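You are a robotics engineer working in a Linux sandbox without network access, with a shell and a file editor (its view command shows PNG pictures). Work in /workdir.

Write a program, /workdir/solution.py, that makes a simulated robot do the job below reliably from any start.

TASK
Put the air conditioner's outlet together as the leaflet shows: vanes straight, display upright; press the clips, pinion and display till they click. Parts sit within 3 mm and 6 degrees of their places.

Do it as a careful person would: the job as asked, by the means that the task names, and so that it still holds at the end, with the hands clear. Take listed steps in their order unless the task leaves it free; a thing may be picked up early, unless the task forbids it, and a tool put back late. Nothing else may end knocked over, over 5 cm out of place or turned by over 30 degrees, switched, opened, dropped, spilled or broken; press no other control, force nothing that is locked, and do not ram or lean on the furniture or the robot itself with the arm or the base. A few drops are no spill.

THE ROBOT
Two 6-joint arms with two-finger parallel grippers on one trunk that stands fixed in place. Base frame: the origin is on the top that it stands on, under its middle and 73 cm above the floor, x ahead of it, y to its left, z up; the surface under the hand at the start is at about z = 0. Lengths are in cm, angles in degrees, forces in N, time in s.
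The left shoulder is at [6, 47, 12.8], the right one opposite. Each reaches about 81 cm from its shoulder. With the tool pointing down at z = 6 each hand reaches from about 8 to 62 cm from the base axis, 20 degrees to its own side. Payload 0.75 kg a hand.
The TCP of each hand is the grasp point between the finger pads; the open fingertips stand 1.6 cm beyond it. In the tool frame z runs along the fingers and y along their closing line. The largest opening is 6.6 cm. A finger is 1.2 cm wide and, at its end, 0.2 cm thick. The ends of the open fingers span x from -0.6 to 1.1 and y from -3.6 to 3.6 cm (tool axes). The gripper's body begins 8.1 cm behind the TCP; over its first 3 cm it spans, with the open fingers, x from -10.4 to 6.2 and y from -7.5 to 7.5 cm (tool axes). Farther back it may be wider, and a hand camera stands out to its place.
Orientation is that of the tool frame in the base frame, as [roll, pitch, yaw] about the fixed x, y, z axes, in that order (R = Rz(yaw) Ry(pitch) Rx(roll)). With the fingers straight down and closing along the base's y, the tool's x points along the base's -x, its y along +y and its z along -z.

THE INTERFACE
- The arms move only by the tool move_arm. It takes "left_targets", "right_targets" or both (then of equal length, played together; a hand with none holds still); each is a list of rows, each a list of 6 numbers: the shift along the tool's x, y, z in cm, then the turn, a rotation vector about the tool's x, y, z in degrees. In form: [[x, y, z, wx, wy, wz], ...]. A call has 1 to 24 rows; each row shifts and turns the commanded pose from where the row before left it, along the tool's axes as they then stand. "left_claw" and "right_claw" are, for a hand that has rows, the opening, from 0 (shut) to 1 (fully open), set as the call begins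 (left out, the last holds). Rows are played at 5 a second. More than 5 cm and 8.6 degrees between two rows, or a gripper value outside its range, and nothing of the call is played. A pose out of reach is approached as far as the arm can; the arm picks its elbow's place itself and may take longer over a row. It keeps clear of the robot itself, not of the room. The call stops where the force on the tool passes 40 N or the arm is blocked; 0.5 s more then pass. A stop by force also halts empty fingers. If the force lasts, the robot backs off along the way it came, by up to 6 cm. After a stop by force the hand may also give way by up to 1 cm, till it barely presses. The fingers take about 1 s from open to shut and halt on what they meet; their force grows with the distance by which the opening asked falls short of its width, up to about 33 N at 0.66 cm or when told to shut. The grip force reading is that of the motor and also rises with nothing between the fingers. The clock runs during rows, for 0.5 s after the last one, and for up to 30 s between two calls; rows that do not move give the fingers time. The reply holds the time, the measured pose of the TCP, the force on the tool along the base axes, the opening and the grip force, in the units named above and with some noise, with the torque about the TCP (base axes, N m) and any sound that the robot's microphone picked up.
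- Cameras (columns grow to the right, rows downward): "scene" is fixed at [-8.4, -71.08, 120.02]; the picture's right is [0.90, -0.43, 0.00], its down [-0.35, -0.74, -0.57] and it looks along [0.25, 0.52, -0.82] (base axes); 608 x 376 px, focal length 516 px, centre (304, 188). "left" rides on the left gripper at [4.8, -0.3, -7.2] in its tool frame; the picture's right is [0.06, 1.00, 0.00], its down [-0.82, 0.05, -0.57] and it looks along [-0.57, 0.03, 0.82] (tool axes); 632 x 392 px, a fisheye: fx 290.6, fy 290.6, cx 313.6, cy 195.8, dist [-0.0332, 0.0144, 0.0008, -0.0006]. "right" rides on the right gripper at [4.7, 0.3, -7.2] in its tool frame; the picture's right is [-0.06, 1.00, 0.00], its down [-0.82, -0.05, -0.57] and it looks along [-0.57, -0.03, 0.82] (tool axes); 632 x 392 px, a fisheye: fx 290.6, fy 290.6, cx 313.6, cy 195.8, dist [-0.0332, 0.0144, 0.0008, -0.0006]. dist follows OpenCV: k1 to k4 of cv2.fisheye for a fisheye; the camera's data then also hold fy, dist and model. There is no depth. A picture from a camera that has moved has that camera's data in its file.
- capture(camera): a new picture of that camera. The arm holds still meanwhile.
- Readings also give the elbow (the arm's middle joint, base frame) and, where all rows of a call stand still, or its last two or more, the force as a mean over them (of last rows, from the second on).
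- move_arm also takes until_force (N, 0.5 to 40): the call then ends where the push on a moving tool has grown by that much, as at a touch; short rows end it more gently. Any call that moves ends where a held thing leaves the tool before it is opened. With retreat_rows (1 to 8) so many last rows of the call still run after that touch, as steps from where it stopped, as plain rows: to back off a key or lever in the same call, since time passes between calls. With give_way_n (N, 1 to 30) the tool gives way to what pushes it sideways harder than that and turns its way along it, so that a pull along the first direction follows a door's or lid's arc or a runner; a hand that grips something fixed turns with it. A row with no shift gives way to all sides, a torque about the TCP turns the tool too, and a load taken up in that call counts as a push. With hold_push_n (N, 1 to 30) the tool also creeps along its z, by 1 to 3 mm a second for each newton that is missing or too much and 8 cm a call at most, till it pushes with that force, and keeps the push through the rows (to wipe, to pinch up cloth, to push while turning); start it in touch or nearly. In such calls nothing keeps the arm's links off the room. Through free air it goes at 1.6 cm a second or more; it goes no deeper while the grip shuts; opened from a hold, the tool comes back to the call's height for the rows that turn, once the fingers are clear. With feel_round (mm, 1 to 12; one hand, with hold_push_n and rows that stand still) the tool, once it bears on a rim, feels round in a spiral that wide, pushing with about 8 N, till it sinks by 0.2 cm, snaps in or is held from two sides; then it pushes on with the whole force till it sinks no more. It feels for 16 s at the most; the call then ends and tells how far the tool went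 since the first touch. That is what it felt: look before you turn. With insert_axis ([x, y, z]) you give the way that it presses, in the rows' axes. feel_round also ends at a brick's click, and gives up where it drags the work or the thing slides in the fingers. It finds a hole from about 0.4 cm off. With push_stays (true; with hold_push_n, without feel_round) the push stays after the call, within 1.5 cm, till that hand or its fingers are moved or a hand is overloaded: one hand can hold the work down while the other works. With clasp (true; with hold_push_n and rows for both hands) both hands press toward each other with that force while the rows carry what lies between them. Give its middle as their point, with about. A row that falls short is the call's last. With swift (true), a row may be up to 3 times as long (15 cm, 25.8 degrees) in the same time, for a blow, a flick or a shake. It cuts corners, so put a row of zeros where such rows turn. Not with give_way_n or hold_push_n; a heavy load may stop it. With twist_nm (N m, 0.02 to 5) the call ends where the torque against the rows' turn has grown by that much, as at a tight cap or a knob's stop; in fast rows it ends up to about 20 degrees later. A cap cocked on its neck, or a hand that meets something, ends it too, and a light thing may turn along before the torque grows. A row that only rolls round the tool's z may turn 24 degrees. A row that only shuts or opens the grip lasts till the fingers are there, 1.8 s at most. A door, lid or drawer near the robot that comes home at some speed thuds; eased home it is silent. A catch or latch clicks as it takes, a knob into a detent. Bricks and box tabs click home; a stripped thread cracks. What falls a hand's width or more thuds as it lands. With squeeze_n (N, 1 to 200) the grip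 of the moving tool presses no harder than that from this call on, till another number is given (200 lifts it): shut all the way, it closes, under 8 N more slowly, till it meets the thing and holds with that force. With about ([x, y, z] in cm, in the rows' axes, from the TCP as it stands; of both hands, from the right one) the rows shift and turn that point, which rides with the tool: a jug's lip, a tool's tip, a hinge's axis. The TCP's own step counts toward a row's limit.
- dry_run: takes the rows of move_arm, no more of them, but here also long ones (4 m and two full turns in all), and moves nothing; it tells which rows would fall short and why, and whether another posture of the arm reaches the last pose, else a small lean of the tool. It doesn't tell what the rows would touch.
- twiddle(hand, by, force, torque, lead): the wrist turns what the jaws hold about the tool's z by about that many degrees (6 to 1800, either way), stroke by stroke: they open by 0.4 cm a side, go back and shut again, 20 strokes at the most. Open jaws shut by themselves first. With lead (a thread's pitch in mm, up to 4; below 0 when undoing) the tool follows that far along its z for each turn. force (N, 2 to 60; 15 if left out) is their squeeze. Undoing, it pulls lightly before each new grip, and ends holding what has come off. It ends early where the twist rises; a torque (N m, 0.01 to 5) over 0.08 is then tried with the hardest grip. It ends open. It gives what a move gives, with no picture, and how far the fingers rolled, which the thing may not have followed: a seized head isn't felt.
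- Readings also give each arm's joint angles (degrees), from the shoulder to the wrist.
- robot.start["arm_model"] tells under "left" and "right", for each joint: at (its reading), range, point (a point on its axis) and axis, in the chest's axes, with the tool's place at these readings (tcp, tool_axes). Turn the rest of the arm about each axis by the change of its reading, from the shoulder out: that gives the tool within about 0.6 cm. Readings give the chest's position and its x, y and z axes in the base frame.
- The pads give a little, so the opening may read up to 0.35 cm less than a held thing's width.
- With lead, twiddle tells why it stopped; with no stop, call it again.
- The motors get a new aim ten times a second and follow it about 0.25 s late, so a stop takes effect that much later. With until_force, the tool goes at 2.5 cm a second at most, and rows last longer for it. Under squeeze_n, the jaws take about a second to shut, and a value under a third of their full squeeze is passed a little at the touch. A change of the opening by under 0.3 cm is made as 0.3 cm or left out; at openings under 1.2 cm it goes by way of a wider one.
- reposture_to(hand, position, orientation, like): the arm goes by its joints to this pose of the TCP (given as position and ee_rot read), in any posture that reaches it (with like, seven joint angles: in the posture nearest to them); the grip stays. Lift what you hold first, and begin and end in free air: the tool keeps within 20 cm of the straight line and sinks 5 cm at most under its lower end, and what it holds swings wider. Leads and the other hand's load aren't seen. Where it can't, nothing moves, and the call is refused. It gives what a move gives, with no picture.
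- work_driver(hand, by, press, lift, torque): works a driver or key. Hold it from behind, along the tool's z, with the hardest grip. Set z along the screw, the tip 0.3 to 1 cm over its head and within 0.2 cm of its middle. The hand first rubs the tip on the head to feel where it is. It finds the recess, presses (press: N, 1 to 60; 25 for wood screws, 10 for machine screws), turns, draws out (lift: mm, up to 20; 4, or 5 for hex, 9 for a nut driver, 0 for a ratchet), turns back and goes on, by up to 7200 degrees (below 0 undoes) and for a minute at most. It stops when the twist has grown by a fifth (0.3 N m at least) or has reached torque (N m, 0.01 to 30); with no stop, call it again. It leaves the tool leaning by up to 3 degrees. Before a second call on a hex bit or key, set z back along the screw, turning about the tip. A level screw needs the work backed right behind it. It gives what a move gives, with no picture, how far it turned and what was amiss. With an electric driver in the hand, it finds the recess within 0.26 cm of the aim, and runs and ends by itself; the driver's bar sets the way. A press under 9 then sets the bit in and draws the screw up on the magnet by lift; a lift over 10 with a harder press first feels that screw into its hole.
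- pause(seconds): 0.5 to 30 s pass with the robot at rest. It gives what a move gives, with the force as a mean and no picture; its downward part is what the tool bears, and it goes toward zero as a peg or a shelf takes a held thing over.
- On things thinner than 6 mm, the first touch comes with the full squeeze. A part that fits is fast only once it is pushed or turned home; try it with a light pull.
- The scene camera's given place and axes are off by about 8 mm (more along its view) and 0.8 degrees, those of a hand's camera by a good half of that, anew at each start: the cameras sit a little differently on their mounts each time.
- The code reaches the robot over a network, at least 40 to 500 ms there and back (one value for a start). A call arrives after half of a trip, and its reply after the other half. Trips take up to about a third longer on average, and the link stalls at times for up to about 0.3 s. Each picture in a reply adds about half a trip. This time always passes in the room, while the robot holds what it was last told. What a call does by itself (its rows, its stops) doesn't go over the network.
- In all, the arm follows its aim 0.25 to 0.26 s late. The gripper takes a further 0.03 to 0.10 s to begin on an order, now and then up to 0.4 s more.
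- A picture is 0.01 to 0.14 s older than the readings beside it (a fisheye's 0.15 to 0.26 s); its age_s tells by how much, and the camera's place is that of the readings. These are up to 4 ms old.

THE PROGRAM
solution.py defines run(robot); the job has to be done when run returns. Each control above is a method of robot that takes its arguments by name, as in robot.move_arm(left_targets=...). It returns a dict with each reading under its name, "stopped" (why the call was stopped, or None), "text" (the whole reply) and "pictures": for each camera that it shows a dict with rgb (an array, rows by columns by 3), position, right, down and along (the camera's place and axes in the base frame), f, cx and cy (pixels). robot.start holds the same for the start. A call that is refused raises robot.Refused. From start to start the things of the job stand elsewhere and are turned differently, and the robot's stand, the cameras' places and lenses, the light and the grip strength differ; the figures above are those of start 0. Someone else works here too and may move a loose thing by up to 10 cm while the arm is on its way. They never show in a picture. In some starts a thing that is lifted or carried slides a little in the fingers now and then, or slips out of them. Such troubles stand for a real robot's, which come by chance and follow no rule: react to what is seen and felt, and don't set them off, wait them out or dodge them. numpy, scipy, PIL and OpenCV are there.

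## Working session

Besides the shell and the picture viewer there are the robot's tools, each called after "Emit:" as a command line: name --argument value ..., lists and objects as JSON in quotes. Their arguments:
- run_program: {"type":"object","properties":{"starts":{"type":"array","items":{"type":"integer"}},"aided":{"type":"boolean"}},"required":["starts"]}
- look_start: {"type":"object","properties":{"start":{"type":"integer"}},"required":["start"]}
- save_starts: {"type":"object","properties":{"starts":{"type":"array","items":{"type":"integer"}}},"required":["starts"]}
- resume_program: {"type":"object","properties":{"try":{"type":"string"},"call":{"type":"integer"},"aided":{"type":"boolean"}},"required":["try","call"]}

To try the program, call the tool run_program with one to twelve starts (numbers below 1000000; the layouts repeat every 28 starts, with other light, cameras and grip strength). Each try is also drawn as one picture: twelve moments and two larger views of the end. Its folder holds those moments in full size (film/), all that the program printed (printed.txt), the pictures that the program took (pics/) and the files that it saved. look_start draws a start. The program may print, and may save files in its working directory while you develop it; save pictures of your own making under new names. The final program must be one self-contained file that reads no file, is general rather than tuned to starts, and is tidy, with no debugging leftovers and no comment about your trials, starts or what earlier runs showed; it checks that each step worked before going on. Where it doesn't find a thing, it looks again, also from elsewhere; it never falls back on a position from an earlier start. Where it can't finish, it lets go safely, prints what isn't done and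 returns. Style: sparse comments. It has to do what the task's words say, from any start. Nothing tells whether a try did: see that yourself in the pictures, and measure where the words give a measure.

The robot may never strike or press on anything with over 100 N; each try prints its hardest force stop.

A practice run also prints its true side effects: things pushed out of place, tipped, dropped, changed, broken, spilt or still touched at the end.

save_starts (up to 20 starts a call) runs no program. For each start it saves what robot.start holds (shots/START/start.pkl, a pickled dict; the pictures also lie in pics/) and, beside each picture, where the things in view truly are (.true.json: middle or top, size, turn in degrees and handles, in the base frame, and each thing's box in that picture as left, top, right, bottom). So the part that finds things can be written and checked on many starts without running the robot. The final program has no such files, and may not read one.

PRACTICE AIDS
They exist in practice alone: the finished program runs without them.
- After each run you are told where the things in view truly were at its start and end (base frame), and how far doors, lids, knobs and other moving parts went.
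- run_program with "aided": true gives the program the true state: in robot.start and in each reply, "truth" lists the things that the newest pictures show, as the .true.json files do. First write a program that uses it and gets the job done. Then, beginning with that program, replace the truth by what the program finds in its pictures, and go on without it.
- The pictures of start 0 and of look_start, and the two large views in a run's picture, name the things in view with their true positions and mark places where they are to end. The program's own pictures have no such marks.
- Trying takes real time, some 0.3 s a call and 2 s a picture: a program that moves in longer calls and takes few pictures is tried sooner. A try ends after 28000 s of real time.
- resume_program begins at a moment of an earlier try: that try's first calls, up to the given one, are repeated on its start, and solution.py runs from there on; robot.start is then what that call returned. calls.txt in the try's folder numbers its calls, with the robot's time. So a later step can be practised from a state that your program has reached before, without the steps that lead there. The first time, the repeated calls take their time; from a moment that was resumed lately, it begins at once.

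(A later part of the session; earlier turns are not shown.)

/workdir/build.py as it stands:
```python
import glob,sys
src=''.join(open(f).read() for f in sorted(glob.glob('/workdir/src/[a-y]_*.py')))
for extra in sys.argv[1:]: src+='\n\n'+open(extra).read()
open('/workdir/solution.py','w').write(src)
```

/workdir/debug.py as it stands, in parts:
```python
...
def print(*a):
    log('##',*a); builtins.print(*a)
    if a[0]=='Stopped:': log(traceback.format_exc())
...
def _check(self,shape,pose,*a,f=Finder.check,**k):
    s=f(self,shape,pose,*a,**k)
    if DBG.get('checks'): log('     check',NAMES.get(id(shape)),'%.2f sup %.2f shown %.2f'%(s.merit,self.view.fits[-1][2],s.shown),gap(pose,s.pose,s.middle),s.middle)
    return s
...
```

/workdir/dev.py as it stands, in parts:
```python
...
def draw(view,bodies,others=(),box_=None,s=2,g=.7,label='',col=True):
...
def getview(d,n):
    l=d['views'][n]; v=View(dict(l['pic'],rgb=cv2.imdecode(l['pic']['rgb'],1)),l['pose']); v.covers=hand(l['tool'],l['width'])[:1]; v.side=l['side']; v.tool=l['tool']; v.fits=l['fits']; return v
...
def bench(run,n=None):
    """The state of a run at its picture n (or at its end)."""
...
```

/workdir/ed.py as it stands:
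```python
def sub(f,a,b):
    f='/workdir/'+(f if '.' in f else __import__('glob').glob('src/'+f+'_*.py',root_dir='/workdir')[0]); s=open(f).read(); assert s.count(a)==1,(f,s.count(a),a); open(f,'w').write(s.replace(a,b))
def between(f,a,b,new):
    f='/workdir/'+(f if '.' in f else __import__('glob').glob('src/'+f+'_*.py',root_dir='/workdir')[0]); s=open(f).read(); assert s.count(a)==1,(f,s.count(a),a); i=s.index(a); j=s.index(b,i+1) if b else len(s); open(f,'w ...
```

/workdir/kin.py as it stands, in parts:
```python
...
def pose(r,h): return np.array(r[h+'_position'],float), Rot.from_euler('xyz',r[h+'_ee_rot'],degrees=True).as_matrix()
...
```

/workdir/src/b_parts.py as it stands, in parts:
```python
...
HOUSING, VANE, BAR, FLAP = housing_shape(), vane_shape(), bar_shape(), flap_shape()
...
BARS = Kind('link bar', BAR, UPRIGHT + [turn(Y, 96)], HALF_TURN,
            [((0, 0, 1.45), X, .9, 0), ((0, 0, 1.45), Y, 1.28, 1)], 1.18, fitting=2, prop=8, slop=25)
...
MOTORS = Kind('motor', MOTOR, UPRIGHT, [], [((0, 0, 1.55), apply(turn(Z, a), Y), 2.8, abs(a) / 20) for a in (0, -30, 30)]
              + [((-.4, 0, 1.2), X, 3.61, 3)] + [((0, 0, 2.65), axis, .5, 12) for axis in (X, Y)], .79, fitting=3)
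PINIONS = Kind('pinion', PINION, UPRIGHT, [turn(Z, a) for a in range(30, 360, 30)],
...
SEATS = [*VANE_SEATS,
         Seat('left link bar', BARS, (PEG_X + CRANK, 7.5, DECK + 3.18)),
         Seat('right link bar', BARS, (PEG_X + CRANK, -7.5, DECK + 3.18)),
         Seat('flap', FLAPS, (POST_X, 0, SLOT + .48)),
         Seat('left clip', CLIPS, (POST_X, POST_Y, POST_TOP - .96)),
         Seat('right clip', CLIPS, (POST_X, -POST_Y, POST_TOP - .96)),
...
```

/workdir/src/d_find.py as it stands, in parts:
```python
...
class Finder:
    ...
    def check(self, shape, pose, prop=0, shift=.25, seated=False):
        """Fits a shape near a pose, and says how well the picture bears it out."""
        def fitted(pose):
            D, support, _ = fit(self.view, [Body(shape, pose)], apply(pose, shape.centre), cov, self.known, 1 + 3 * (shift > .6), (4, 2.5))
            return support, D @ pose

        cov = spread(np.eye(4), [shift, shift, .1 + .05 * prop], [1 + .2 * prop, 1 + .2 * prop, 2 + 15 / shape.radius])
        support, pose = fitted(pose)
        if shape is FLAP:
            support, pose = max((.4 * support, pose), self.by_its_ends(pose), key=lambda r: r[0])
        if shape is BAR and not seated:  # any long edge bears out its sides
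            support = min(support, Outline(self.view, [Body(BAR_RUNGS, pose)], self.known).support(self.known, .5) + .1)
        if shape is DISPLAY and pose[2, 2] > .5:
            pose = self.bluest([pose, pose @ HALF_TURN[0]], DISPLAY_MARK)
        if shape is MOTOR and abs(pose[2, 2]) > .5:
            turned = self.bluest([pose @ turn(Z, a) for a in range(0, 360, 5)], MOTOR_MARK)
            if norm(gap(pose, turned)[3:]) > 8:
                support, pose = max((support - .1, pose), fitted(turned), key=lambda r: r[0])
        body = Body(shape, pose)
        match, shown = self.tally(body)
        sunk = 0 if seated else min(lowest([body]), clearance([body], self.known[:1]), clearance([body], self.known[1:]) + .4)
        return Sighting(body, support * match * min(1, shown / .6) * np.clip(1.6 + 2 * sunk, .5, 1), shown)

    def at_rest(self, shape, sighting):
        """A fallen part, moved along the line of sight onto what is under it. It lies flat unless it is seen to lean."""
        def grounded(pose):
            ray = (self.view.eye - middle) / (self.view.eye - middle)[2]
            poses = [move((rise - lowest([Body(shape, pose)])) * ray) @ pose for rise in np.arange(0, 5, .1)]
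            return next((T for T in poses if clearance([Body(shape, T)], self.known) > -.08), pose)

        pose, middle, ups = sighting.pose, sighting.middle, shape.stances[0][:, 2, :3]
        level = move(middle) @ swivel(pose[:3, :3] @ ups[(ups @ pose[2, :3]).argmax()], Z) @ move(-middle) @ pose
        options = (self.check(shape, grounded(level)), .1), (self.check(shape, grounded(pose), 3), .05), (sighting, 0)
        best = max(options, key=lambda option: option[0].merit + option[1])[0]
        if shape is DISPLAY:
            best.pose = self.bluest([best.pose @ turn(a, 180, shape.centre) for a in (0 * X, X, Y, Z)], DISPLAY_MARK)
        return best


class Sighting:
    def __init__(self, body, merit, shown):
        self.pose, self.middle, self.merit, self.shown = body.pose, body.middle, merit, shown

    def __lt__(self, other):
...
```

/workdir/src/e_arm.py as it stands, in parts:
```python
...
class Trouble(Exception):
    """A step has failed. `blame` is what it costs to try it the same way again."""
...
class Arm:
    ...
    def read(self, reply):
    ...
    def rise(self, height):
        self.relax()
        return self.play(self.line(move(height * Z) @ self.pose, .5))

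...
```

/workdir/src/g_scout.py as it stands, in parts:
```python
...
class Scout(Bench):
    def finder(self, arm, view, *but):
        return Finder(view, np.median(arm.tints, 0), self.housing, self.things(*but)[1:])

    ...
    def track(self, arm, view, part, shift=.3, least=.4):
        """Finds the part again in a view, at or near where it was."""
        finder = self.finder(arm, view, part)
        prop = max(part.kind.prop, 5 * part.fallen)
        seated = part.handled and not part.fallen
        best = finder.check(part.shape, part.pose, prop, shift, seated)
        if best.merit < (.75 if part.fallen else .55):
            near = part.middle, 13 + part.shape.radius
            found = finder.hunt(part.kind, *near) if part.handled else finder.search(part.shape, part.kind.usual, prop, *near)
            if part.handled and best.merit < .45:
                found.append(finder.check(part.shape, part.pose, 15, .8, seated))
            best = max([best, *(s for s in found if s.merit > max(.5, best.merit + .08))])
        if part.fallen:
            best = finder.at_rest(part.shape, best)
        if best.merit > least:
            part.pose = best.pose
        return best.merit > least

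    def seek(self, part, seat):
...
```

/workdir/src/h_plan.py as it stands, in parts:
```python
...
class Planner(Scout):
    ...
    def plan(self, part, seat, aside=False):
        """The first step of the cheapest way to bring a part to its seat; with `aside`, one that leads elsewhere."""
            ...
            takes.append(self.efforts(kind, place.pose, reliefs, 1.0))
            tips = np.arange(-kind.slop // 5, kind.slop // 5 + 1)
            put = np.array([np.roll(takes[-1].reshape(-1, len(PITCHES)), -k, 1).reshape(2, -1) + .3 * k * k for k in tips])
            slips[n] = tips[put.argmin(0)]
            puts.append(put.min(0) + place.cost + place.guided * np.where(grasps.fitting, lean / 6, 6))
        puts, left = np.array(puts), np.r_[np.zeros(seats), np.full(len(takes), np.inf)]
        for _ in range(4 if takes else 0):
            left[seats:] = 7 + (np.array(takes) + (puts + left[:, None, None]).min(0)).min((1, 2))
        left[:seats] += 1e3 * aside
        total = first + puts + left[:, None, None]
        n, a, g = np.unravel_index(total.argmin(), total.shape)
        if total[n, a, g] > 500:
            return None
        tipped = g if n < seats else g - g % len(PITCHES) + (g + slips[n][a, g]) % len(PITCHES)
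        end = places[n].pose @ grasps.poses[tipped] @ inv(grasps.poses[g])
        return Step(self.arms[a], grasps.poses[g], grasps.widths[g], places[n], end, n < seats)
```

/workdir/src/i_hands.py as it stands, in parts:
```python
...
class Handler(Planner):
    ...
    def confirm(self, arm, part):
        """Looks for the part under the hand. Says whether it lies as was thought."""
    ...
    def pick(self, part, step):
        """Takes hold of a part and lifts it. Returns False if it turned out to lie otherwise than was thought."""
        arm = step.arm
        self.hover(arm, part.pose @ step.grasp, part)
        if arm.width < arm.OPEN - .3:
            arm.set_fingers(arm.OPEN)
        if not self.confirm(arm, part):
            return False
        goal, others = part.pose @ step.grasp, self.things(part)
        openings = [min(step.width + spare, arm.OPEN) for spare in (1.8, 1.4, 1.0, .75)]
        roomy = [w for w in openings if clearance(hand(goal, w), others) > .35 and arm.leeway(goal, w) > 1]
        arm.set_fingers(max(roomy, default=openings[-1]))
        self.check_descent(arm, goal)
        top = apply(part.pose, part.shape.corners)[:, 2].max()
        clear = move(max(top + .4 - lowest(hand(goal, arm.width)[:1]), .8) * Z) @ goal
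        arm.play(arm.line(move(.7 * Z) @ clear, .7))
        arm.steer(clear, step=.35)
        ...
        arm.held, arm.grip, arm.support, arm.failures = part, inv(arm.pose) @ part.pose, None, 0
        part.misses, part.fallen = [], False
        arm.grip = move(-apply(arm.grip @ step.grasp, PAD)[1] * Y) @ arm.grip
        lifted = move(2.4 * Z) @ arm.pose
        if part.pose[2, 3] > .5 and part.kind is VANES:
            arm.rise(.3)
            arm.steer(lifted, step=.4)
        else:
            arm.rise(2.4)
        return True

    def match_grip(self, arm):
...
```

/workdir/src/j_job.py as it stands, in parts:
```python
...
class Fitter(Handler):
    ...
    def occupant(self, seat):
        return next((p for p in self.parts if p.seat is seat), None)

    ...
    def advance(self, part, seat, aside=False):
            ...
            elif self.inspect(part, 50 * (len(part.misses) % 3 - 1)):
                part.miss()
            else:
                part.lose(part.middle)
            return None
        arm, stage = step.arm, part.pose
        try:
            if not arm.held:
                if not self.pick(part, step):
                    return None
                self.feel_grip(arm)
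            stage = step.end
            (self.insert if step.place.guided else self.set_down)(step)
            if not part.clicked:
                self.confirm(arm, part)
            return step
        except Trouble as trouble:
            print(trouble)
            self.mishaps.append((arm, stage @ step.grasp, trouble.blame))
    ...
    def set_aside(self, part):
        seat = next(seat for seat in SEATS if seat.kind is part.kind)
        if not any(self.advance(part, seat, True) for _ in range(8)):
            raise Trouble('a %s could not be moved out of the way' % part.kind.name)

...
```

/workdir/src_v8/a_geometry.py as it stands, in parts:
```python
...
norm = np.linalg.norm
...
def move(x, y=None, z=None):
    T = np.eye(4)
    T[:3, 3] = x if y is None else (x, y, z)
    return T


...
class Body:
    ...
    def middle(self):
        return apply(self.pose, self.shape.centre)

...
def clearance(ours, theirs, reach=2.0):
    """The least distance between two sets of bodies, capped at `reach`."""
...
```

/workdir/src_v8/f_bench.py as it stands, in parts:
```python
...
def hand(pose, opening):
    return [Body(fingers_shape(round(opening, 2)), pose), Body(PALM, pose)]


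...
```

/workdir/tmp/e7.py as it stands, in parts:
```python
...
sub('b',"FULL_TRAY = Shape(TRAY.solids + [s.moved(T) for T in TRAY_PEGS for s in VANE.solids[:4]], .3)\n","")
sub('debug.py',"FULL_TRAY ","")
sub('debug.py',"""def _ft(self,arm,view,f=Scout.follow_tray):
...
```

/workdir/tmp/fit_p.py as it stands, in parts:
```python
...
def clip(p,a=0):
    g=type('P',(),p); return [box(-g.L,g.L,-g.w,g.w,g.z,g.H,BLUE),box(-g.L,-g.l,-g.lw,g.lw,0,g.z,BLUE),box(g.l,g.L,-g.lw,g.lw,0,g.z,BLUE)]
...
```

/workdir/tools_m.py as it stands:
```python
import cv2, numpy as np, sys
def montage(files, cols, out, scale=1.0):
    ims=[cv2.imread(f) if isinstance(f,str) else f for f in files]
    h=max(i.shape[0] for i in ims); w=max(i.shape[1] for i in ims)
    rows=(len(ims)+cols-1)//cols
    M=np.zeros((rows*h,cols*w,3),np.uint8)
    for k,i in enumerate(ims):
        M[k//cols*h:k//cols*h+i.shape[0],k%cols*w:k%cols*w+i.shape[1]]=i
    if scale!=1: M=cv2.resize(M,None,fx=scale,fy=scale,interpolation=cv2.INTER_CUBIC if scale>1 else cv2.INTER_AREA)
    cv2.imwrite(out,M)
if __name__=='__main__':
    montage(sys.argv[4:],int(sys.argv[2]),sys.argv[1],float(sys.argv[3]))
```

```bash
cd /workdir && L=runs/034_start139/log.txt; n=$(grep -n "PLAN right link bar" $L | head -1 | cut -d: -f1); sed -n "$((n)),$((n+400))p" $L | grep -v "cmd" | grep -v "check.* 0\.[0-2][0-9] sup" | cut -c1-150 | head -60; echo; L=runs/034_start128/log.txt; grep -n "ERROR right link\|NO PLAN\|^##\|PLAN right link" $L | cut -c1-170 | tail -22
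```

```text
PLAN right link bar t1357 c878 right from [ 19.4 -22.3   1.4] lean (-34, 2) w 1.28 -> [ 37.8 -28.7   0. ] lean (55, 0) slop 15 up 0 
[116 r c883 H 0.78 d[-0.98  1.02  0.32]]
     check BAR 0.65 sup 0.85 shown 0.59 [-0.06 -0.15  0.25  1.09 -3.78  0.81] [ 17.73 -16.53   2.01]
PLAN right link bar t1376 c883 right from [ 17.7 -16.5   2. ] lean (53, 10) w 1.28 -> [ 37.6 -28.5   0. ] lean (-35, 0) slop 5 up 0 
[117 r c887 H 0.57 d[-0.12  0.19  0.18]]
   > inspect
[118 r c891 H 0.78 d[-0.07 -0.24  0.36]]
     check BAR 0.78 sup 0.85 shown 0.92 [ 0.34 -0.77  0.14  1.31  0.86  0.77] [ 18.06 -17.3    2.18]
PLAN right link bar t1402 c891 right from [ 18.1 -17.3   2.2] lean (48, 8) w 1.28 -> [ 37.7 -28.6   0. ] lean (-35, 0) slop 10 up 0 
[119 r c895 H 0.73 d[-0.03 -0.08  0.05]]
   > inspect
[120 r c899 H 0.77 d[0.24 0.35 0.27]]
     check BAR 0.80 sup 0.88 shown 0.98 [ 0.01 -0.11  0.16  0.21  0.27 -0.09] [ 18.07 -17.41   2.34]
PLAN right link bar t1426 c899 right from [ 18.1 -17.4   2.3] lean (47, 8) w 1.28 -> [ 37.7 -28.6   0. ] lean (-35, 0) slop 10 up 0 
[121 r c903 H 0.62 d[ 0.32 -0.34 -0.4 ]]
   > inspect
[122 r c907 H 0.78 d[-0.16 -0.06  0.14]]
     check BAR 0.78 sup 0.86 shown 0.98 [-0.   -0.02  0.09 -0.26 -0.33 -0.01] [ 18.07 -17.44   2.43]
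PLAN right link bar t1448 c907 right from [ 18.1 -17.4   2.4] lean (48, 8) w 1.28 -> [ 37.7 -28.6   0. ] lean (-35, 0) slop 10 up 0 
[123 r c911 H 0.69 d[ 0.1  -0.16  0.  ]]
   > inspect
[124 r c915 H 0.77 d[0.12 0.22 0.18]]
     check BAR 0.79 sup 0.88 shown 0.98 [ 0.01 -0.04  0.11 -0.33  0.23 -0.03] [ 18.08 -17.48   2.54]
PLAN right link bar t1471 c915 right from [ 18.1 -17.5   2.5] lean (47, 9) w 1.28 -> [ 37.7 -28.6   0. ] lean (-35, 0) slop 10 up 0 
[125 r c919 H 0.67 d[ 0.12 -0.14 -0.23]]
   > inspect
[126 r c923 H 0.76 d[0.05 0.32 0.15]]
     check BAR 0.78 sup 0.88 shown 0.98 [ 0.01 -0.04  0.14 -0.33 -0.19 -0.04] [ 18.09 -17.52   2.68]
PLAN right link bar t1495 c923 right from [ 18.1 -17.5   2.7] lean (47, 9) w 1.28 -> [ 37.7 -28.6   0. ] lean (-35, 0) slop 10 up 0 
[127 r c927 H 0.68 d[ 0.08 -0.04 -0.15]]
   > inspect
[128 r c931 H 0.75 d[0.28 0.18 0.16]]
     check BAR 0.78 sup 0.89 shown 0.98 [-0.02 -0.01  0.12 -0.32 -0.21  0.03] [ 18.07 -17.54   2.8 ]
PLAN right link bar t1519 c931 right from [ 18.1 -17.5   2.8] lean (48, 9) w 1.28 -> [ 37.7 -28.6   0. ] lean (-35, 0) slop 10 up 0 
[129 r c935 H 0.69 d[ 0.12  0.02 -0.44]]
   > inspect
[130 r c939 H 0.77 d[0.05 0.28 0.28]]
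     check BAR 0.77 sup 0.88 shown 0.99 [ 0.02 -0.04  0.12 -0.55  0.3  -0.02] [ 18.09 -17.58   2.92]
PLAN right link bar t1544 c939 right from [ 18.1 -17.6   2.9] lean (52, 10) w 1.28 -> [ 37.6 -28.5   0. ] lean (-35, 0) slop 5 up 0 
[131 r c943 H 0.59 d[ 0.04 -0.15 -0.16]]
   > inspect
[132 r c947 H 0.75 d[0.01 0.12 0.3 ]]
     check BAR 0.77 sup 0.89 shown 0.98 [ 0.01 -0.02  0.1  -0.69 -0.18 -0.02] [ 18.1  -17.6    3.01]
PLAN right link bar t1569 c947 right from [ 18.1 -17.6   3. ] lean (52, 11) w 1.28 -> [ 37.6 -28.5   0. ] lean (-35, 0) slop 5 up 0 
[133 r c951 H 0.61 d[ 0.01 -0.13 -0.07]]
   > inspect
[134 r c955 H 0.76 d[-0.04  0.14  0.29]]
     check BAR 0.76 sup 0.89 shown 0.98 [-0.   -0.04  0.14 -0.38 -0.39  0.02] [ 18.1  -17.64   3.15]
PLAN right link bar t1593 c955 right from [ 18.1 -17.6   3.2] lean (53, 11) w 1.28 -> [ 37.6 -28.5   0. ] lean (-35, 0) slop 5 up 0 
[135 r c959 H 0.59 d[-0.02 -0.3  -0.17]]
   > inspect
[136 r c963 H 0.76 d[0.15 0.22 0.25]]
     check BAR 0.77 sup 0.90 shown 0.97 [ 0.01 -0.04  0.13 -0.35 -0.    0.03] [ 18.1  -17.68   3.28]
PLAN right link bar t1617 c963 right from [ 18.1 -17.7   3.3] lean (53, 11) w 1.28 -> [ 37.6 -28.5   0. ] lean (-35, 0) slop 5 up 0 
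[137 r c967 H 0.66 d[ 0.05 -0.12 -0.07]]
   > inspect
[138 r c971 H 0.76 d[-0.01  0.23  0.37]]
     check BAR 0.74 sup 0.89 shown 0.98 [ 0.   -0.03  0.08 -0.58 -0.14 -0.11] [ 18.11 -17.71   3.36]
PLAN right link bar t1644 c971 right from [ 18.1 -17.7   3.4] lean (53, 12) w 1.28 -> [ 37.6 -28.5   0. ] lean (-35, 0) slop 5 up 0 
[139 r c975 H 0.62 d[-0.02 -0.1  -0.2 ]]

219:## DROP vane [28.1  8.6  9.2] t619
224:## the vane has slipped out
1060:## the left arm would meet the robot
1068:## the left arm would meet the robot
1298:PLAN right link bar t1873 c1086 right from [12.  -0.1  1.3] lean (0, 1) w 0.90 -> [32.1 -9.7  4. ] lean (0, 0) slop 0 up 0 SEAT
1352:ERROR right link bar [ 0.08  0.25 -0.    0.89 -0.2   0.1 ]
1353:NO PLAN left link bar [32.14 -9.44  5.18]
1357:NO PLAN left link bar [32.14 -9.48  5.25]
1361:NO PLAN left link bar [32.14 -9.49  5.22]
1509:NO PLAN left link bar [32.   -9.69  3.28]
1531:NO PLAN left link bar [32.2   5.48  5.36]
1535:NO PLAN left link bar [32.23  5.39  5.3 ]
1539:NO PLAN left link bar [32.22  5.4   5.39]
1584:NO PLAN left link bar [ 32.25 -10.13   2.16]
1603:## Stopped: a link bar could not be moved out of the way
1621:## Not done: right link bar, flap, left clip, right clip, motor, pinion, display
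1622:## MB 224 cpu 432 calls 1302 pics 189 clock 2448
```

```bash
cd /workdir && export OMP_NUM_THREADS=1 OPENBLAS_NUM_THREADS=1 && cat > tmp/v.py <<'E'
exec(open('dev.py').read())
ims=[]
for n in (116,117,118,119,120,137):
    b,d=bench('034_start139',n); v=getview(d,n); arm=getattr(b,v.side)
    p=min(b.parts[8:10],key=lambda p:norm(p.middle-(18,-17,0)))
    f=b.finder(arm,v,p); s=f.check(BAR,p.pose,8,.3); s2=f.at_rest(BAR,s)
    print(n,'%.2f'%s.merit,s.middle,s.pose[2,:3],'-> %.2f'%s2.merit,s2.middle,s2.pose[2,:3])
    p.pose=s2.pose
    ims.append(draw(v,[p],v.covers,None,s=.8,label=str(n)))
montage(ims,3,'tmp/m.png')
E
python3 tmp/v.py
```

```text
116 0.83 [ 17.87 -17.17   1.95] [-0.98  0.18 -0.09] -> 0.79 [ 17.97 -16.89   0.56] [-1.   0.  -0.1]
117 0.11 [ 18.05 -16.88   0.62] [-0.99  0.07 -0.07] -> 0.25 [ 18.07 -16.91   0.52] [-0.99  0.   -0.1 ]
118 0.79 [ 18.06 -17.34   2.29] [-0.99  0.14 -0.04] -> 0.88 [ 18.05 -16.91   0.57] [-1.   -0.   -0.08]
119 0.07 [ 18.03 -16.91   0.64] [-0.99  0.12 -0.05] -> 0.30 [ 18.07 -16.87   0.54] [-0.99  0.   -0.1 ]
120 0.81 [ 18.08 -17.44   2.44] [-0.99  0.14 -0.04] -> 0.88 [ 18.04 -16.9    0.56] [-1.   -0.   -0.08]
137 0.07 [ 18.06 -17.79   3.27] [-0.98  0.19 -0.05] -> 0.07 [ 20.94 -17.25   2.2 ] [-0.99 -0.   -0.1 ]
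```

View /workdir/tmp/m.png

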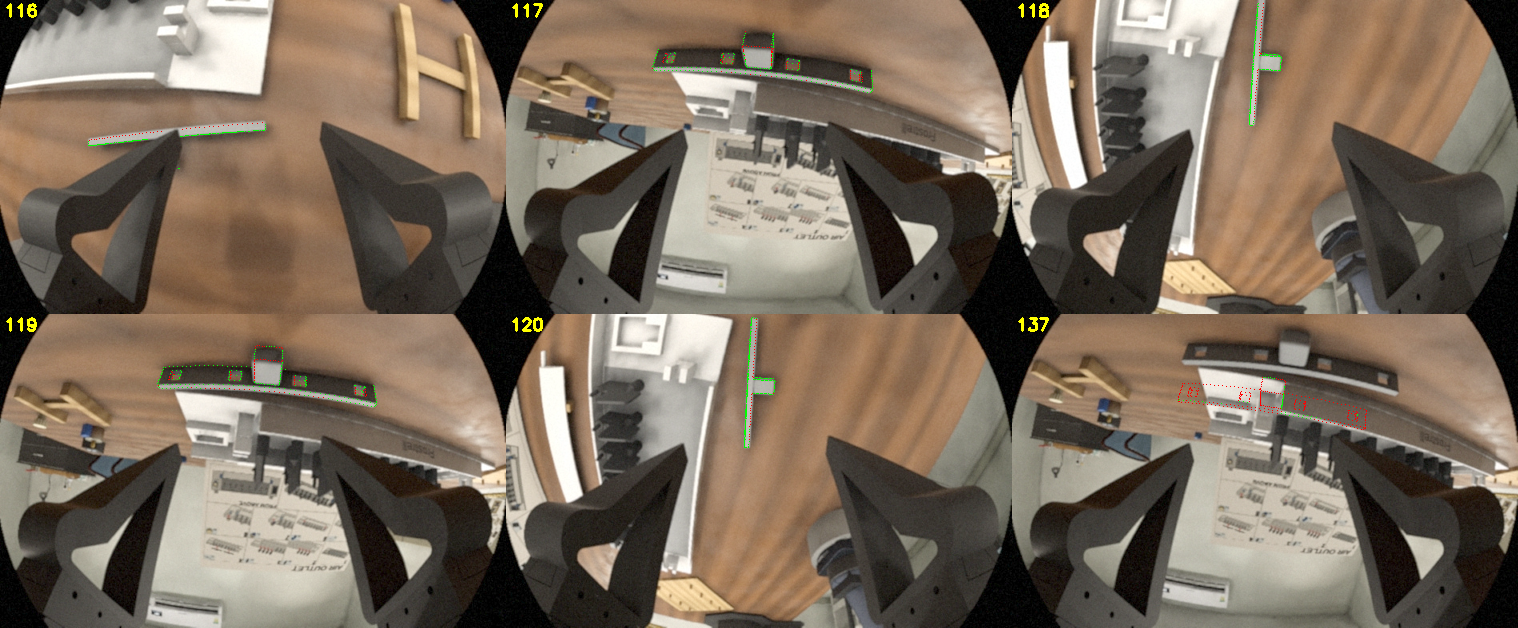

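```bash
cd /workdir && for r in runs/03[0-4]_* runs/028_*; do echo -n "$(basename $r): "; grep "ERROR.*link bar" $r/log.txt | sed 's/ERROR //; s/ link bar//; s/\[//; s/\]//' | awk '{printf "%s%s ", substr($1,1,1), $3}'; echo; done | grep -v ": $" | cut -c1-120 | tail -48
```

```text
031_start113: l0.01 l0.03 r0.04 r-0.02 l0.02 r-0.02 
031_start114: l0.05 l0. r0.01 r-0. l0.01 r0.01 
031_start115: l0.06 l0.05 r-0.06 r-0.03 l0.04 r-0.03 
031_start116: l-0.2 l0.07 l0.06 r-0.02 r-0. l0.06 r0.01 
031_start117: l0.14 l0.12 r0. r-0.05 l0.11 r-0.06 
031_start135: l0.03 l0.08 r-0. r-0.06 l0.06 r-0.06 
031_start138: l0. l0.03 r-0.02 r-0.08 
031_start79: l-0.1 l-0.05 r0.05 r-0.01 l-0.04 r-0.02 
031_start82: l0.09 l0.07 r0.01 r-0.04 l0.07 r-0.04 
032_start118: l0.08 l0.03 r0.04 r-0.03 
032_start119: l-0.05 l-0.02 r0.08 r0.02 l-0.03 r0.02 
032_start120: l0.1 l0.11 r0.03 r0.01 
032_start121: l0.15 l0.19 l0.18 r0.07 r0.01 
032_start122: l0.03 l0.06 r0.1 r0.03 
032_start123: l0.23 l-0.02 l-0.05 r-0.08 r-0.1 l-0.04 r-0.1 
032_start124: l-0.04 l0.04 r0.04 r0. 
032_start125: l0.13 l0.22 l0.19 r0.03 r0.04 
032_start126: l-0.06 l-0.08 r-0.02 r-0.03 
032_start138: l0.01 l0.01 r0.16 r0.11 
033_start118: l0.27 l-0.04 l0.01 r-0. r-0.04 
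033_start120: l0.07 l0.05 r-0.02 r-0.05 l0.05 r-0.05 
033_start121: l0.01 l-0.01 r0.09 r0.02 l-0. r0. 
033_start122: l0.01 l0.04 r0.02 r0.04 l0.05 r0.01 
033_start124: l0.01 l0.09 r0.03 r-0.04 l0.07 r-0.04 
033_start125: l0.24 l-0.08 l0. r-0.14 r-0.09 
033_start127: l0.13 l0.15 l0.02 r-0.06 r-0.06 l0.05 r-0.05 
033_start129: l0.12 l0.14 r-0.15 r-0.16 l0.18 r-0.15 
033_start130: l-0.06 l-0.03 r-0.01 r-0.05 l-0.02 r-0.06 
034_start118: l0.07 l0.05 r0.13 r0.09 
034_start128: l0.04 l0.05 r0.25 
034_start131: l0.11 l0.11 r0.05 r-0. l0.1 r-0.01 
034_start132: l0.14 l0.17 r-0.01 r-0.06 l0.19 r-0.08 
034_start133: l-0.02 l0.03 r0.11 r0.08 l0.03 r0.04 
034_start134: l-0.09 l-0.11 r0.05 r-0. l-0.11 r-0.01 
034_start136: l-0.04 l-0.03 r0. r0.04 l-0.03 r0.02 
034_start137: l0.1 l0.11 r0.03 r-0.05 l0.09 r-0.04 
034_start139: l0.16 l0.06 
034_start140: l0.25 l-0.06 l-0.02 r0.05 r-0. 
028_start62: l0.13 l0.15 r0.02 r-0.05 l0.13 r-0.05 
028_start64: l0.03 l0.05 r0. r0.01 l0.07 r0. 
028_start68: l-0.02 l0.04 r-0.08 r-0.09 l0.06 r-0.09 
028_start70: l0.06 l0.04 r-0.13 r-0.1 l0.04 r-0.14 
028_start71: l0.31 l0.06 l0.07 r-0.11 r-0.15 l0.08 r-0.13 
028_start73: l0.14 l0.07 r-0.06 r-0.03 l0.03 r-0.02 
028_start74: l0.06 l0.04 r0.01 r-0.04 l0.05 r-0.03 
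028_start75: l-0.02 l-0.01 r-0.01 r0. l-0.02 r0.02 
028_start76: l-0.06 l-0.02 r0.11 r0.07 l0.01 r0.04 
028_start88: l0.09 l0.1 r0.1 r0.04 l0.09 r0.05 
```

```bash
cd /workdir && L=runs/034_start128/log.txt; sed -n 1298,1356p $L | cut -c1-130
```

```text
PLAN right link bar t1873 c1086 right from [12.  -0.1  1.3] lean (0, 1) w 0.90 -> [32.1 -9.7  4. ] lean (0, 0) slop 0 up 0 SEAT
[137 r c1091 H 0.68 d[-0.13  0.12 -0.38]]
     check BAR 0.73 sup 0.77 shown 0.90 [-0.02  0.    0.03  0.02 -1.35  0.03] [12.01 -0.07  1.32]
     fingers 2.70 -> 2.70 f 0 moved [ 0.2 -0.6 -1.1]
      steer step 0.35 push None from [-0.  -2.9  6.9 -0.1 -0.1 -0.4]
        cmd   0.0   2.0  -3.5 | off   1.7  -1.0   7.5    0.4  -0.3  -0.0 | F   4.7  -0.5  -2.1 b -2.1 push -6.5
        cmd  -1.2   0.7  -3.5 | off   2.5   0.0   6.9    0.7  -0.1  -0.1 | F   7.2  -0.2  -1.5 b 0.2 push -4.2
        cmd  -1.7  -0.0  -3.5 | off   1.0  -0.0   5.2    0.5  -0.1   0.2 | F   9.6  -0.4   1.0 b 2.5 push -1.9
        cmd  -0.7   0.0  -3.5 | off   0.4  -0.1   3.4    0.6  -0.1   0.2 | F   8.4  -0.1   2.1 b 2.8 push -1.7
        cmd  -0.3   0.1  -3.5 | off  -0.4   0.7   1.6    0.3   0.1   0.0 | F  -8.5   0.1   0.8 b -0.1 push -4.5
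        cmd   0.3  -0.5  -2.1 | off  -0.4   0.5   0.2    0.1   0.0   0.1 | F  -6.1  -0.1   2.2 b 0.8 push -3.7
      steer step 0.3 push 4 from [-0.4  0.5 18.9  0.1  0.   0.1]
        cmd   0.3  -0.4  -3.0 | off   0.0   0.5  16.7    0.1   0.0   0.1 | F  -2.5  -0.0   3.4 b 2.3 push -2.1
        cmd  -0.0  -0.4  -3.0 | off   0.8   0.6  15.4    0.3  -0.0   0.1 | F   1.6  -0.1   4.5 b 4.1 push -0.3
        cmd  -0.6  -0.4  -3.0 | off  -0.2   0.2  10.5   -0.3  -0.0  -0.2 | F  -5.1   0.4   1.7 b 0.6 push -3.8
        cmd   0.2  -0.1  -3.0 | off   0.3   0.2   9.2   -0.3  -0.0  -0.2 | F  -0.5   0.0   3.6 b 2.8 push -1.6
        cmd  -0.2  -0.1  -3.0 | off   0.6   0.2   5.5    0.3  -0.1  -0.0 | F   4.3   0.3   4.0 b 4.2 push -0.2
        cmd  -0.4  -0.2  -3.0 | off   0.5   0.2   3.7    0.3  -0.1  -0.0 | F   2.9  -0.1   4.8 b 4.7 push 0.3
        cmd  -0.3  -0.1  -3.0 | off  -1.4   0.1  -2.3   -0.5  -0.0  -0.0 | F  -7.0   0.3   1.6 b 0.5 push -4.0
     fingers 0.00 -> 0.87 f 33 moved [ 0.   0.5 -0.1]
   > rise
[138 r c1110]
     grip 0.77 of 0.77 [ 0.01 -0.    0.02  0.02 -0.04  0.08] w 0.87
   > insert
[139 r c1113 H 0.89 d[-0.17 -0.03 -0.41]]
     grip 0.58 of 0.61 0.63 [ 0.    0.    0.   -0.01 -0.05 -0.08] w 0.87
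      steer step 0.3 push None from [-1.4 -1.   6.1  0.  -0.2 -0.2]
        cmd   1.0   0.7  -3.0 | off  -0.6  -1.0   2.5   -0.0  -0.2  -0.2 | F   1.1  -0.5   4.5 b 4.0 push -0.4
        cmd   0.4   0.7  -3.0 | off  -1.5   0.0  -2.4   -0.4   0.4  -0.2 | F  -2.9   0.1   2.7 b 1.7 push -2.6
[140 r c1118 H 0.86 d[ 0.06  0.11 -0.18]]
     grip 0.66 of 0.65 0.66 [-0.    0.   -0.   -0.01 -0.08  0.04] w 0.87
      steer step 0.15 push None from [-1.3  0.1  4.  -0.3  0.4 -0.3]
        cmd   0.9  -0.1  -1.5 | off   0.2   0.2   3.4   -0.0   0.2   0.0 | F  -0.1  -0.4   3.8 b 3.1 push -1.2
        cmd  -0.1  -0.1  -1.5 | off   0.8   0.1   2.8    0.1   0.1   0.0 | F   2.3  -0.4   5.1 b 4.6 push 0.3
        cmd  -0.6  -0.1  -1.5 | off  -0.1  -0.1   0.9    0.1   0.1   0.0 | F   3.4  -0.0   4.7 b 4.3 push -0.0
        cmd   0.0   0.1  -1.4 | off  -0.3   0.6   0.2    0.1   0.1   0.1 | F   3.4  -0.6   4.7 b 4.4 push 0.1
      steer step 0.15 push 5 from [-0.3  0.6  6.2  0.1  0.1  0.1]
        cmd   0.2  -0.4  -1.5 | off  -0.0   0.0   3.8   -0.0  -0.3   0.1 | F   3.3  -0.7   4.7 b 4.4 push 0.1
        cmd   0.0  -0.0  -1.5 | off   0.1  -0.0   3.0    0.0  -0.4   0.1 | F   2.3  -0.2   4.8 b 4.5 push 0.1
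        cmd  -0.1   0.0  -1.5 | off  -0.4   1.0   0.4   -0.1   0.1   0.1 | F  -1.5   0.3   3.1 b 2.6 push -1.7
      steer step 0.25 push 4 from [-0.4  1.   9.2 -0.1  0.1  0.1]
        cmd   0.1  -0.3  -2.5 | off  -0.2   0.9   7.1   -0.1   0.1   0.1 | F   0.3   0.3   4.3 b 3.6 push -0.7
        cmd   0.0  -0.3  -2.5 | off   0.3   1.1   5.5   -0.1   0.0   0.1 | F   2.7   0.7   4.7 b 4.4 push 0.0
        cmd  -0.1  -0.3  -2.5 | off   0.7   0.4   3.2    0.1   0.0   0.2 | F   2.5   0.6   5.3 b 5.0 push 0.7
        cmd  -0.2  -0.1  -2.5 | off   1.6   0.8   2.7    0.3  -0.1   0.2 | F  -1.0   0.3   7.2 b 6.6 push 2.3
        cmd  -0.5  -0.2  -2.5 | off   2.3   0.7   2.5    0.4  -0.2   0.4 | F   3.7   0.4  11.8 b 11.7 push 7.4
   > let_go
        cmd   0.0   0.0   3.8 | off   2.0   0.6   2.5    0.4  -0.2   0.4 | F  -1.1   0.1   7.4 b 8.0 push 3.6
        cmd   0.0   0.0   2.3 | off   1.7   0.5   2.6    0.4  -0.1   0.2 | F  -2.5   0.0   4.1 b 4.7 push 0.4
     fingers 1.97 -> 1.97 f 0 moved [-0.   0.1  0. ]
   > rise
     fingers 6.60 -> 6.61 f 0 moved [0.  0.  0.1]
[141 r c1137 H 0.85 d[-0.04 -0.14 -0.01]]
     check BAR 0.71 sup 0.73 shown 0.91 [ 0.03  0.07 -0.11  0.54 -0.09 -0.11] [32.14 -9.44  5.18]
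ERROR right link bar [ 0.08  0.25 -0.    0.89 -0.2   0.1 ]
NO PLAN left link bar [32.14 -9.44  5.18]
   > inspect
[142 r c1140 H 0.89 d[0.12 0.1  0.69]]
     check BAR 0.80 sup 0.84 shown 0.99 [ 0.01 -0.03  0.07 -0.64 -0.32  0.07] [32.14 -9.48  5.25]
```

```bash
cd /workdir && export OMP_NUM_THREADS=1 OPENBLAS_NUM_THREADS=1 && rm -rf src_v9 && cp -r src src_v9 && cat > tmp/e1.py <<'E'
from ed import *
sub('g',"""        if part.fallen:
            best = finder.at_rest(part.shape, best)
        if best.merit > least:
            part.pose = best.pose
        return best.merit > least
""","""        if part.fallen or part.kind is BARS and not part.handled:
            best = finder.at_rest(part.shape, best)
        found = best.merit > least or part.faint and best.support > .65
        if found:
            part.pose = best.pose
        return found
""")
sub('d',"np.clip(1.6 + 2 * sunk, .5, 1), shown)","np.clip(1.6 + 2 * sunk, .5, 1), support * min(1, shown / .6))")
sub('d',"""    def __init__(self, body, merit, shown):
        self.pose, self.middle, self.merit, self.shown = body.pose, body.middle, merit, shown
""","""    \"\"\"`support` tells how well the picture bears out the outline; `merit` also counts the colours.\"\"\"

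    def __init__(self, body, merit, support):
        self.pose, self.middle, self.merit, self.support = body.pose, body.middle, merit, support
""")
sub('d','''"""A fallen part, moved along''','''"""A loose part, moved along''')
sub('debug.py',"s.shown)","s.support)")
sub('j',"seat = next(seat for seat in SEATS if seat.kind is part.kind)","seat = next(seat for seat in SEATS if seat.kind is part.kind and not self.occupant(seat))")
sub('h',"        left[:seats] += 1e3 * aside\n","        if aside:\n            left = np.r_[left[:seats] + 1e3, np.minimum(left[seats:], 200)]\n")
sub('i','''        """Takes hold of a part and lifts it. Returns False if it turned out to lie otherwise than was thought."""''','''        """Takes hold of a part and lifts it."""''')
sub('i',"""        if not self.confirm(arm, part):
            return False
""","""        if not self.confirm(arm, part):
            raise Trouble('the %s does not lie as was thought' % part.kind.name, .7)
""")
sub('i',"""            arm.rise(2.4)
        return True
""","""            arm.rise(2.4)
""")
sub('j',"""                if not self.pick(part, step):
                    return None
""","""                self.pick(part, step)
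""")
sub('b',"""+ [((-.4, 0, 1.2), X, 3.61, 3)] + [((0, 0, 2.65), axis, .5, 12) for axis in (X, Y)], .79, fitting=3)""",
"""+ [((-.4, 0, 1.2), X, 3.61, 3), ((0, 0, 1.45), Z, 2.9, 8)] + [((0, 0, 2.65), axis, .5, 12) for axis in (X, Y)],
              .79, fitting=3)""")
E
PYTHONPATH=$PYTHONPATH:/workdir python3 tmp/e1.py; grep -n "\.shown" src/*.py; python3 build.py; cat > tmp/v.py <<'E'
exec(open('dev.py').read())
def lean_of(T): return round(float(np.degrees(np.arctan2(-T[2, 0], -T[2, 2])))), round(float(np.degrees(np.arcsin(np.clip(abs(T[2, 1]), 0, 1)))))
for n in (116,117,118,119,120):
    b,d=bench('034_start139',n-1); v=getview(d,n); arm=getattr(b,v.side)
    p=min(b.parts[8:10],key=lambda p:norm(p.middle-(18,-17,0)))
    if n>116: p.pose=last
    p.faint=True
    f=b.finder(arm,v,p); ok=b.track(arm,v,p,least=.25); s=f.check(BAR,p.pose); print(n,ok,p.middle,'%.2f %.2f'%(s.merit,s.support)); last=p.pose
b,d=bench('034_start128',141); p=min(b.parts[8:10],key=lambda p:p.middle[1]); q=max(b.parts[8:10],key=lambda p:p.middle[1]); q.seat=SEATS[8]
s=b.plan(p,SEATS[9],True); print(s.arm.side,s.end[:3,3],s.final)
b,d=bench('034_start140'); p=b.parts[13]; print(p.middle,p.pose); p.fallen=p.handled=True
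for _ in range(5):
    s=b.plan(p,SEATS[13]); T=p.pose@s.grasp; print(s.arm.side,s.width,lean_of(T),T[:3,3],T[:3,2],s.end[:3,3],lean_of(s.end@s.grasp),'pole %.1f'%clearance(hand(T,s.width+1),b.fixtures[:1],9.),'hover %.1f'%clearance(hand(move(4*Z)@T,6.6),b.fixtures[:1],9.)); b.mishaps.append((s.arm,T,20))
E
python3 tmp/v.py
```

```text
116 True [ 17.97 -16.89   0.56] 0.79 0.80
117 False [ 17.97 -16.89   0.56] 0.25 0.66
118 True [ 18.05 -16.91   0.57] 0.87 0.89
119 True [ 18.06 -16.87   0.54] 0.30 0.73
120 True [ 18.04 -16.9    0.56] 0.88 0.90
right [ 30. -28.   0.] False
[ 1.94 -6.18  1.16] [[ 0.45 -0.09 -0.89  3.41]
 [-0.88  0.15 -0.46 -5.87]
 [ 0.17  0.99 -0.01  1.25]
 [ 0.    0.    0.    1.  ]]
right 0.5 (51, 10) [ 0.16 -7.32  2.34] [ 0.74  0.26 -0.62] [ 36.37 -27.89   0.01] (-35, 0) pole 0.7 hover -0.3
right 0.5 (-41, 10) [-0.05 -7.48  2.07] [ 0.64  0.18 -0.75] [ 36.09 -27.62   0.01] (45, 0) pole 0.5 hover -0.3
right 2.9 (-15, 1) [ 2.38 -7.06  2.23] [-0.11  0.24 -0.97] [ 35.1  -27.57   1.4 ] (-7, 0) pole 1.2 hover 1.2
right 0.5 (51, 10) [ 0.16 -7.32  2.34] [ 0.74  0.26 -0.62] [ 36.37 -27.89   0.01] (-35, 0) pole 0.7 hover -0.3
right 2.9 (45, 1) [ 2.47 -7.24  2.45] [-0.32  0.63 -0.71] [ 35.42 -28.81   1.4 ] (32, 0) pole 1.8 hover 1.9
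```

```bash
cd /workdir && python3 build.py debug.py && python3 -c "import ast;ast.parse(open('solution.py').read())"
```

```text
(no output)
```

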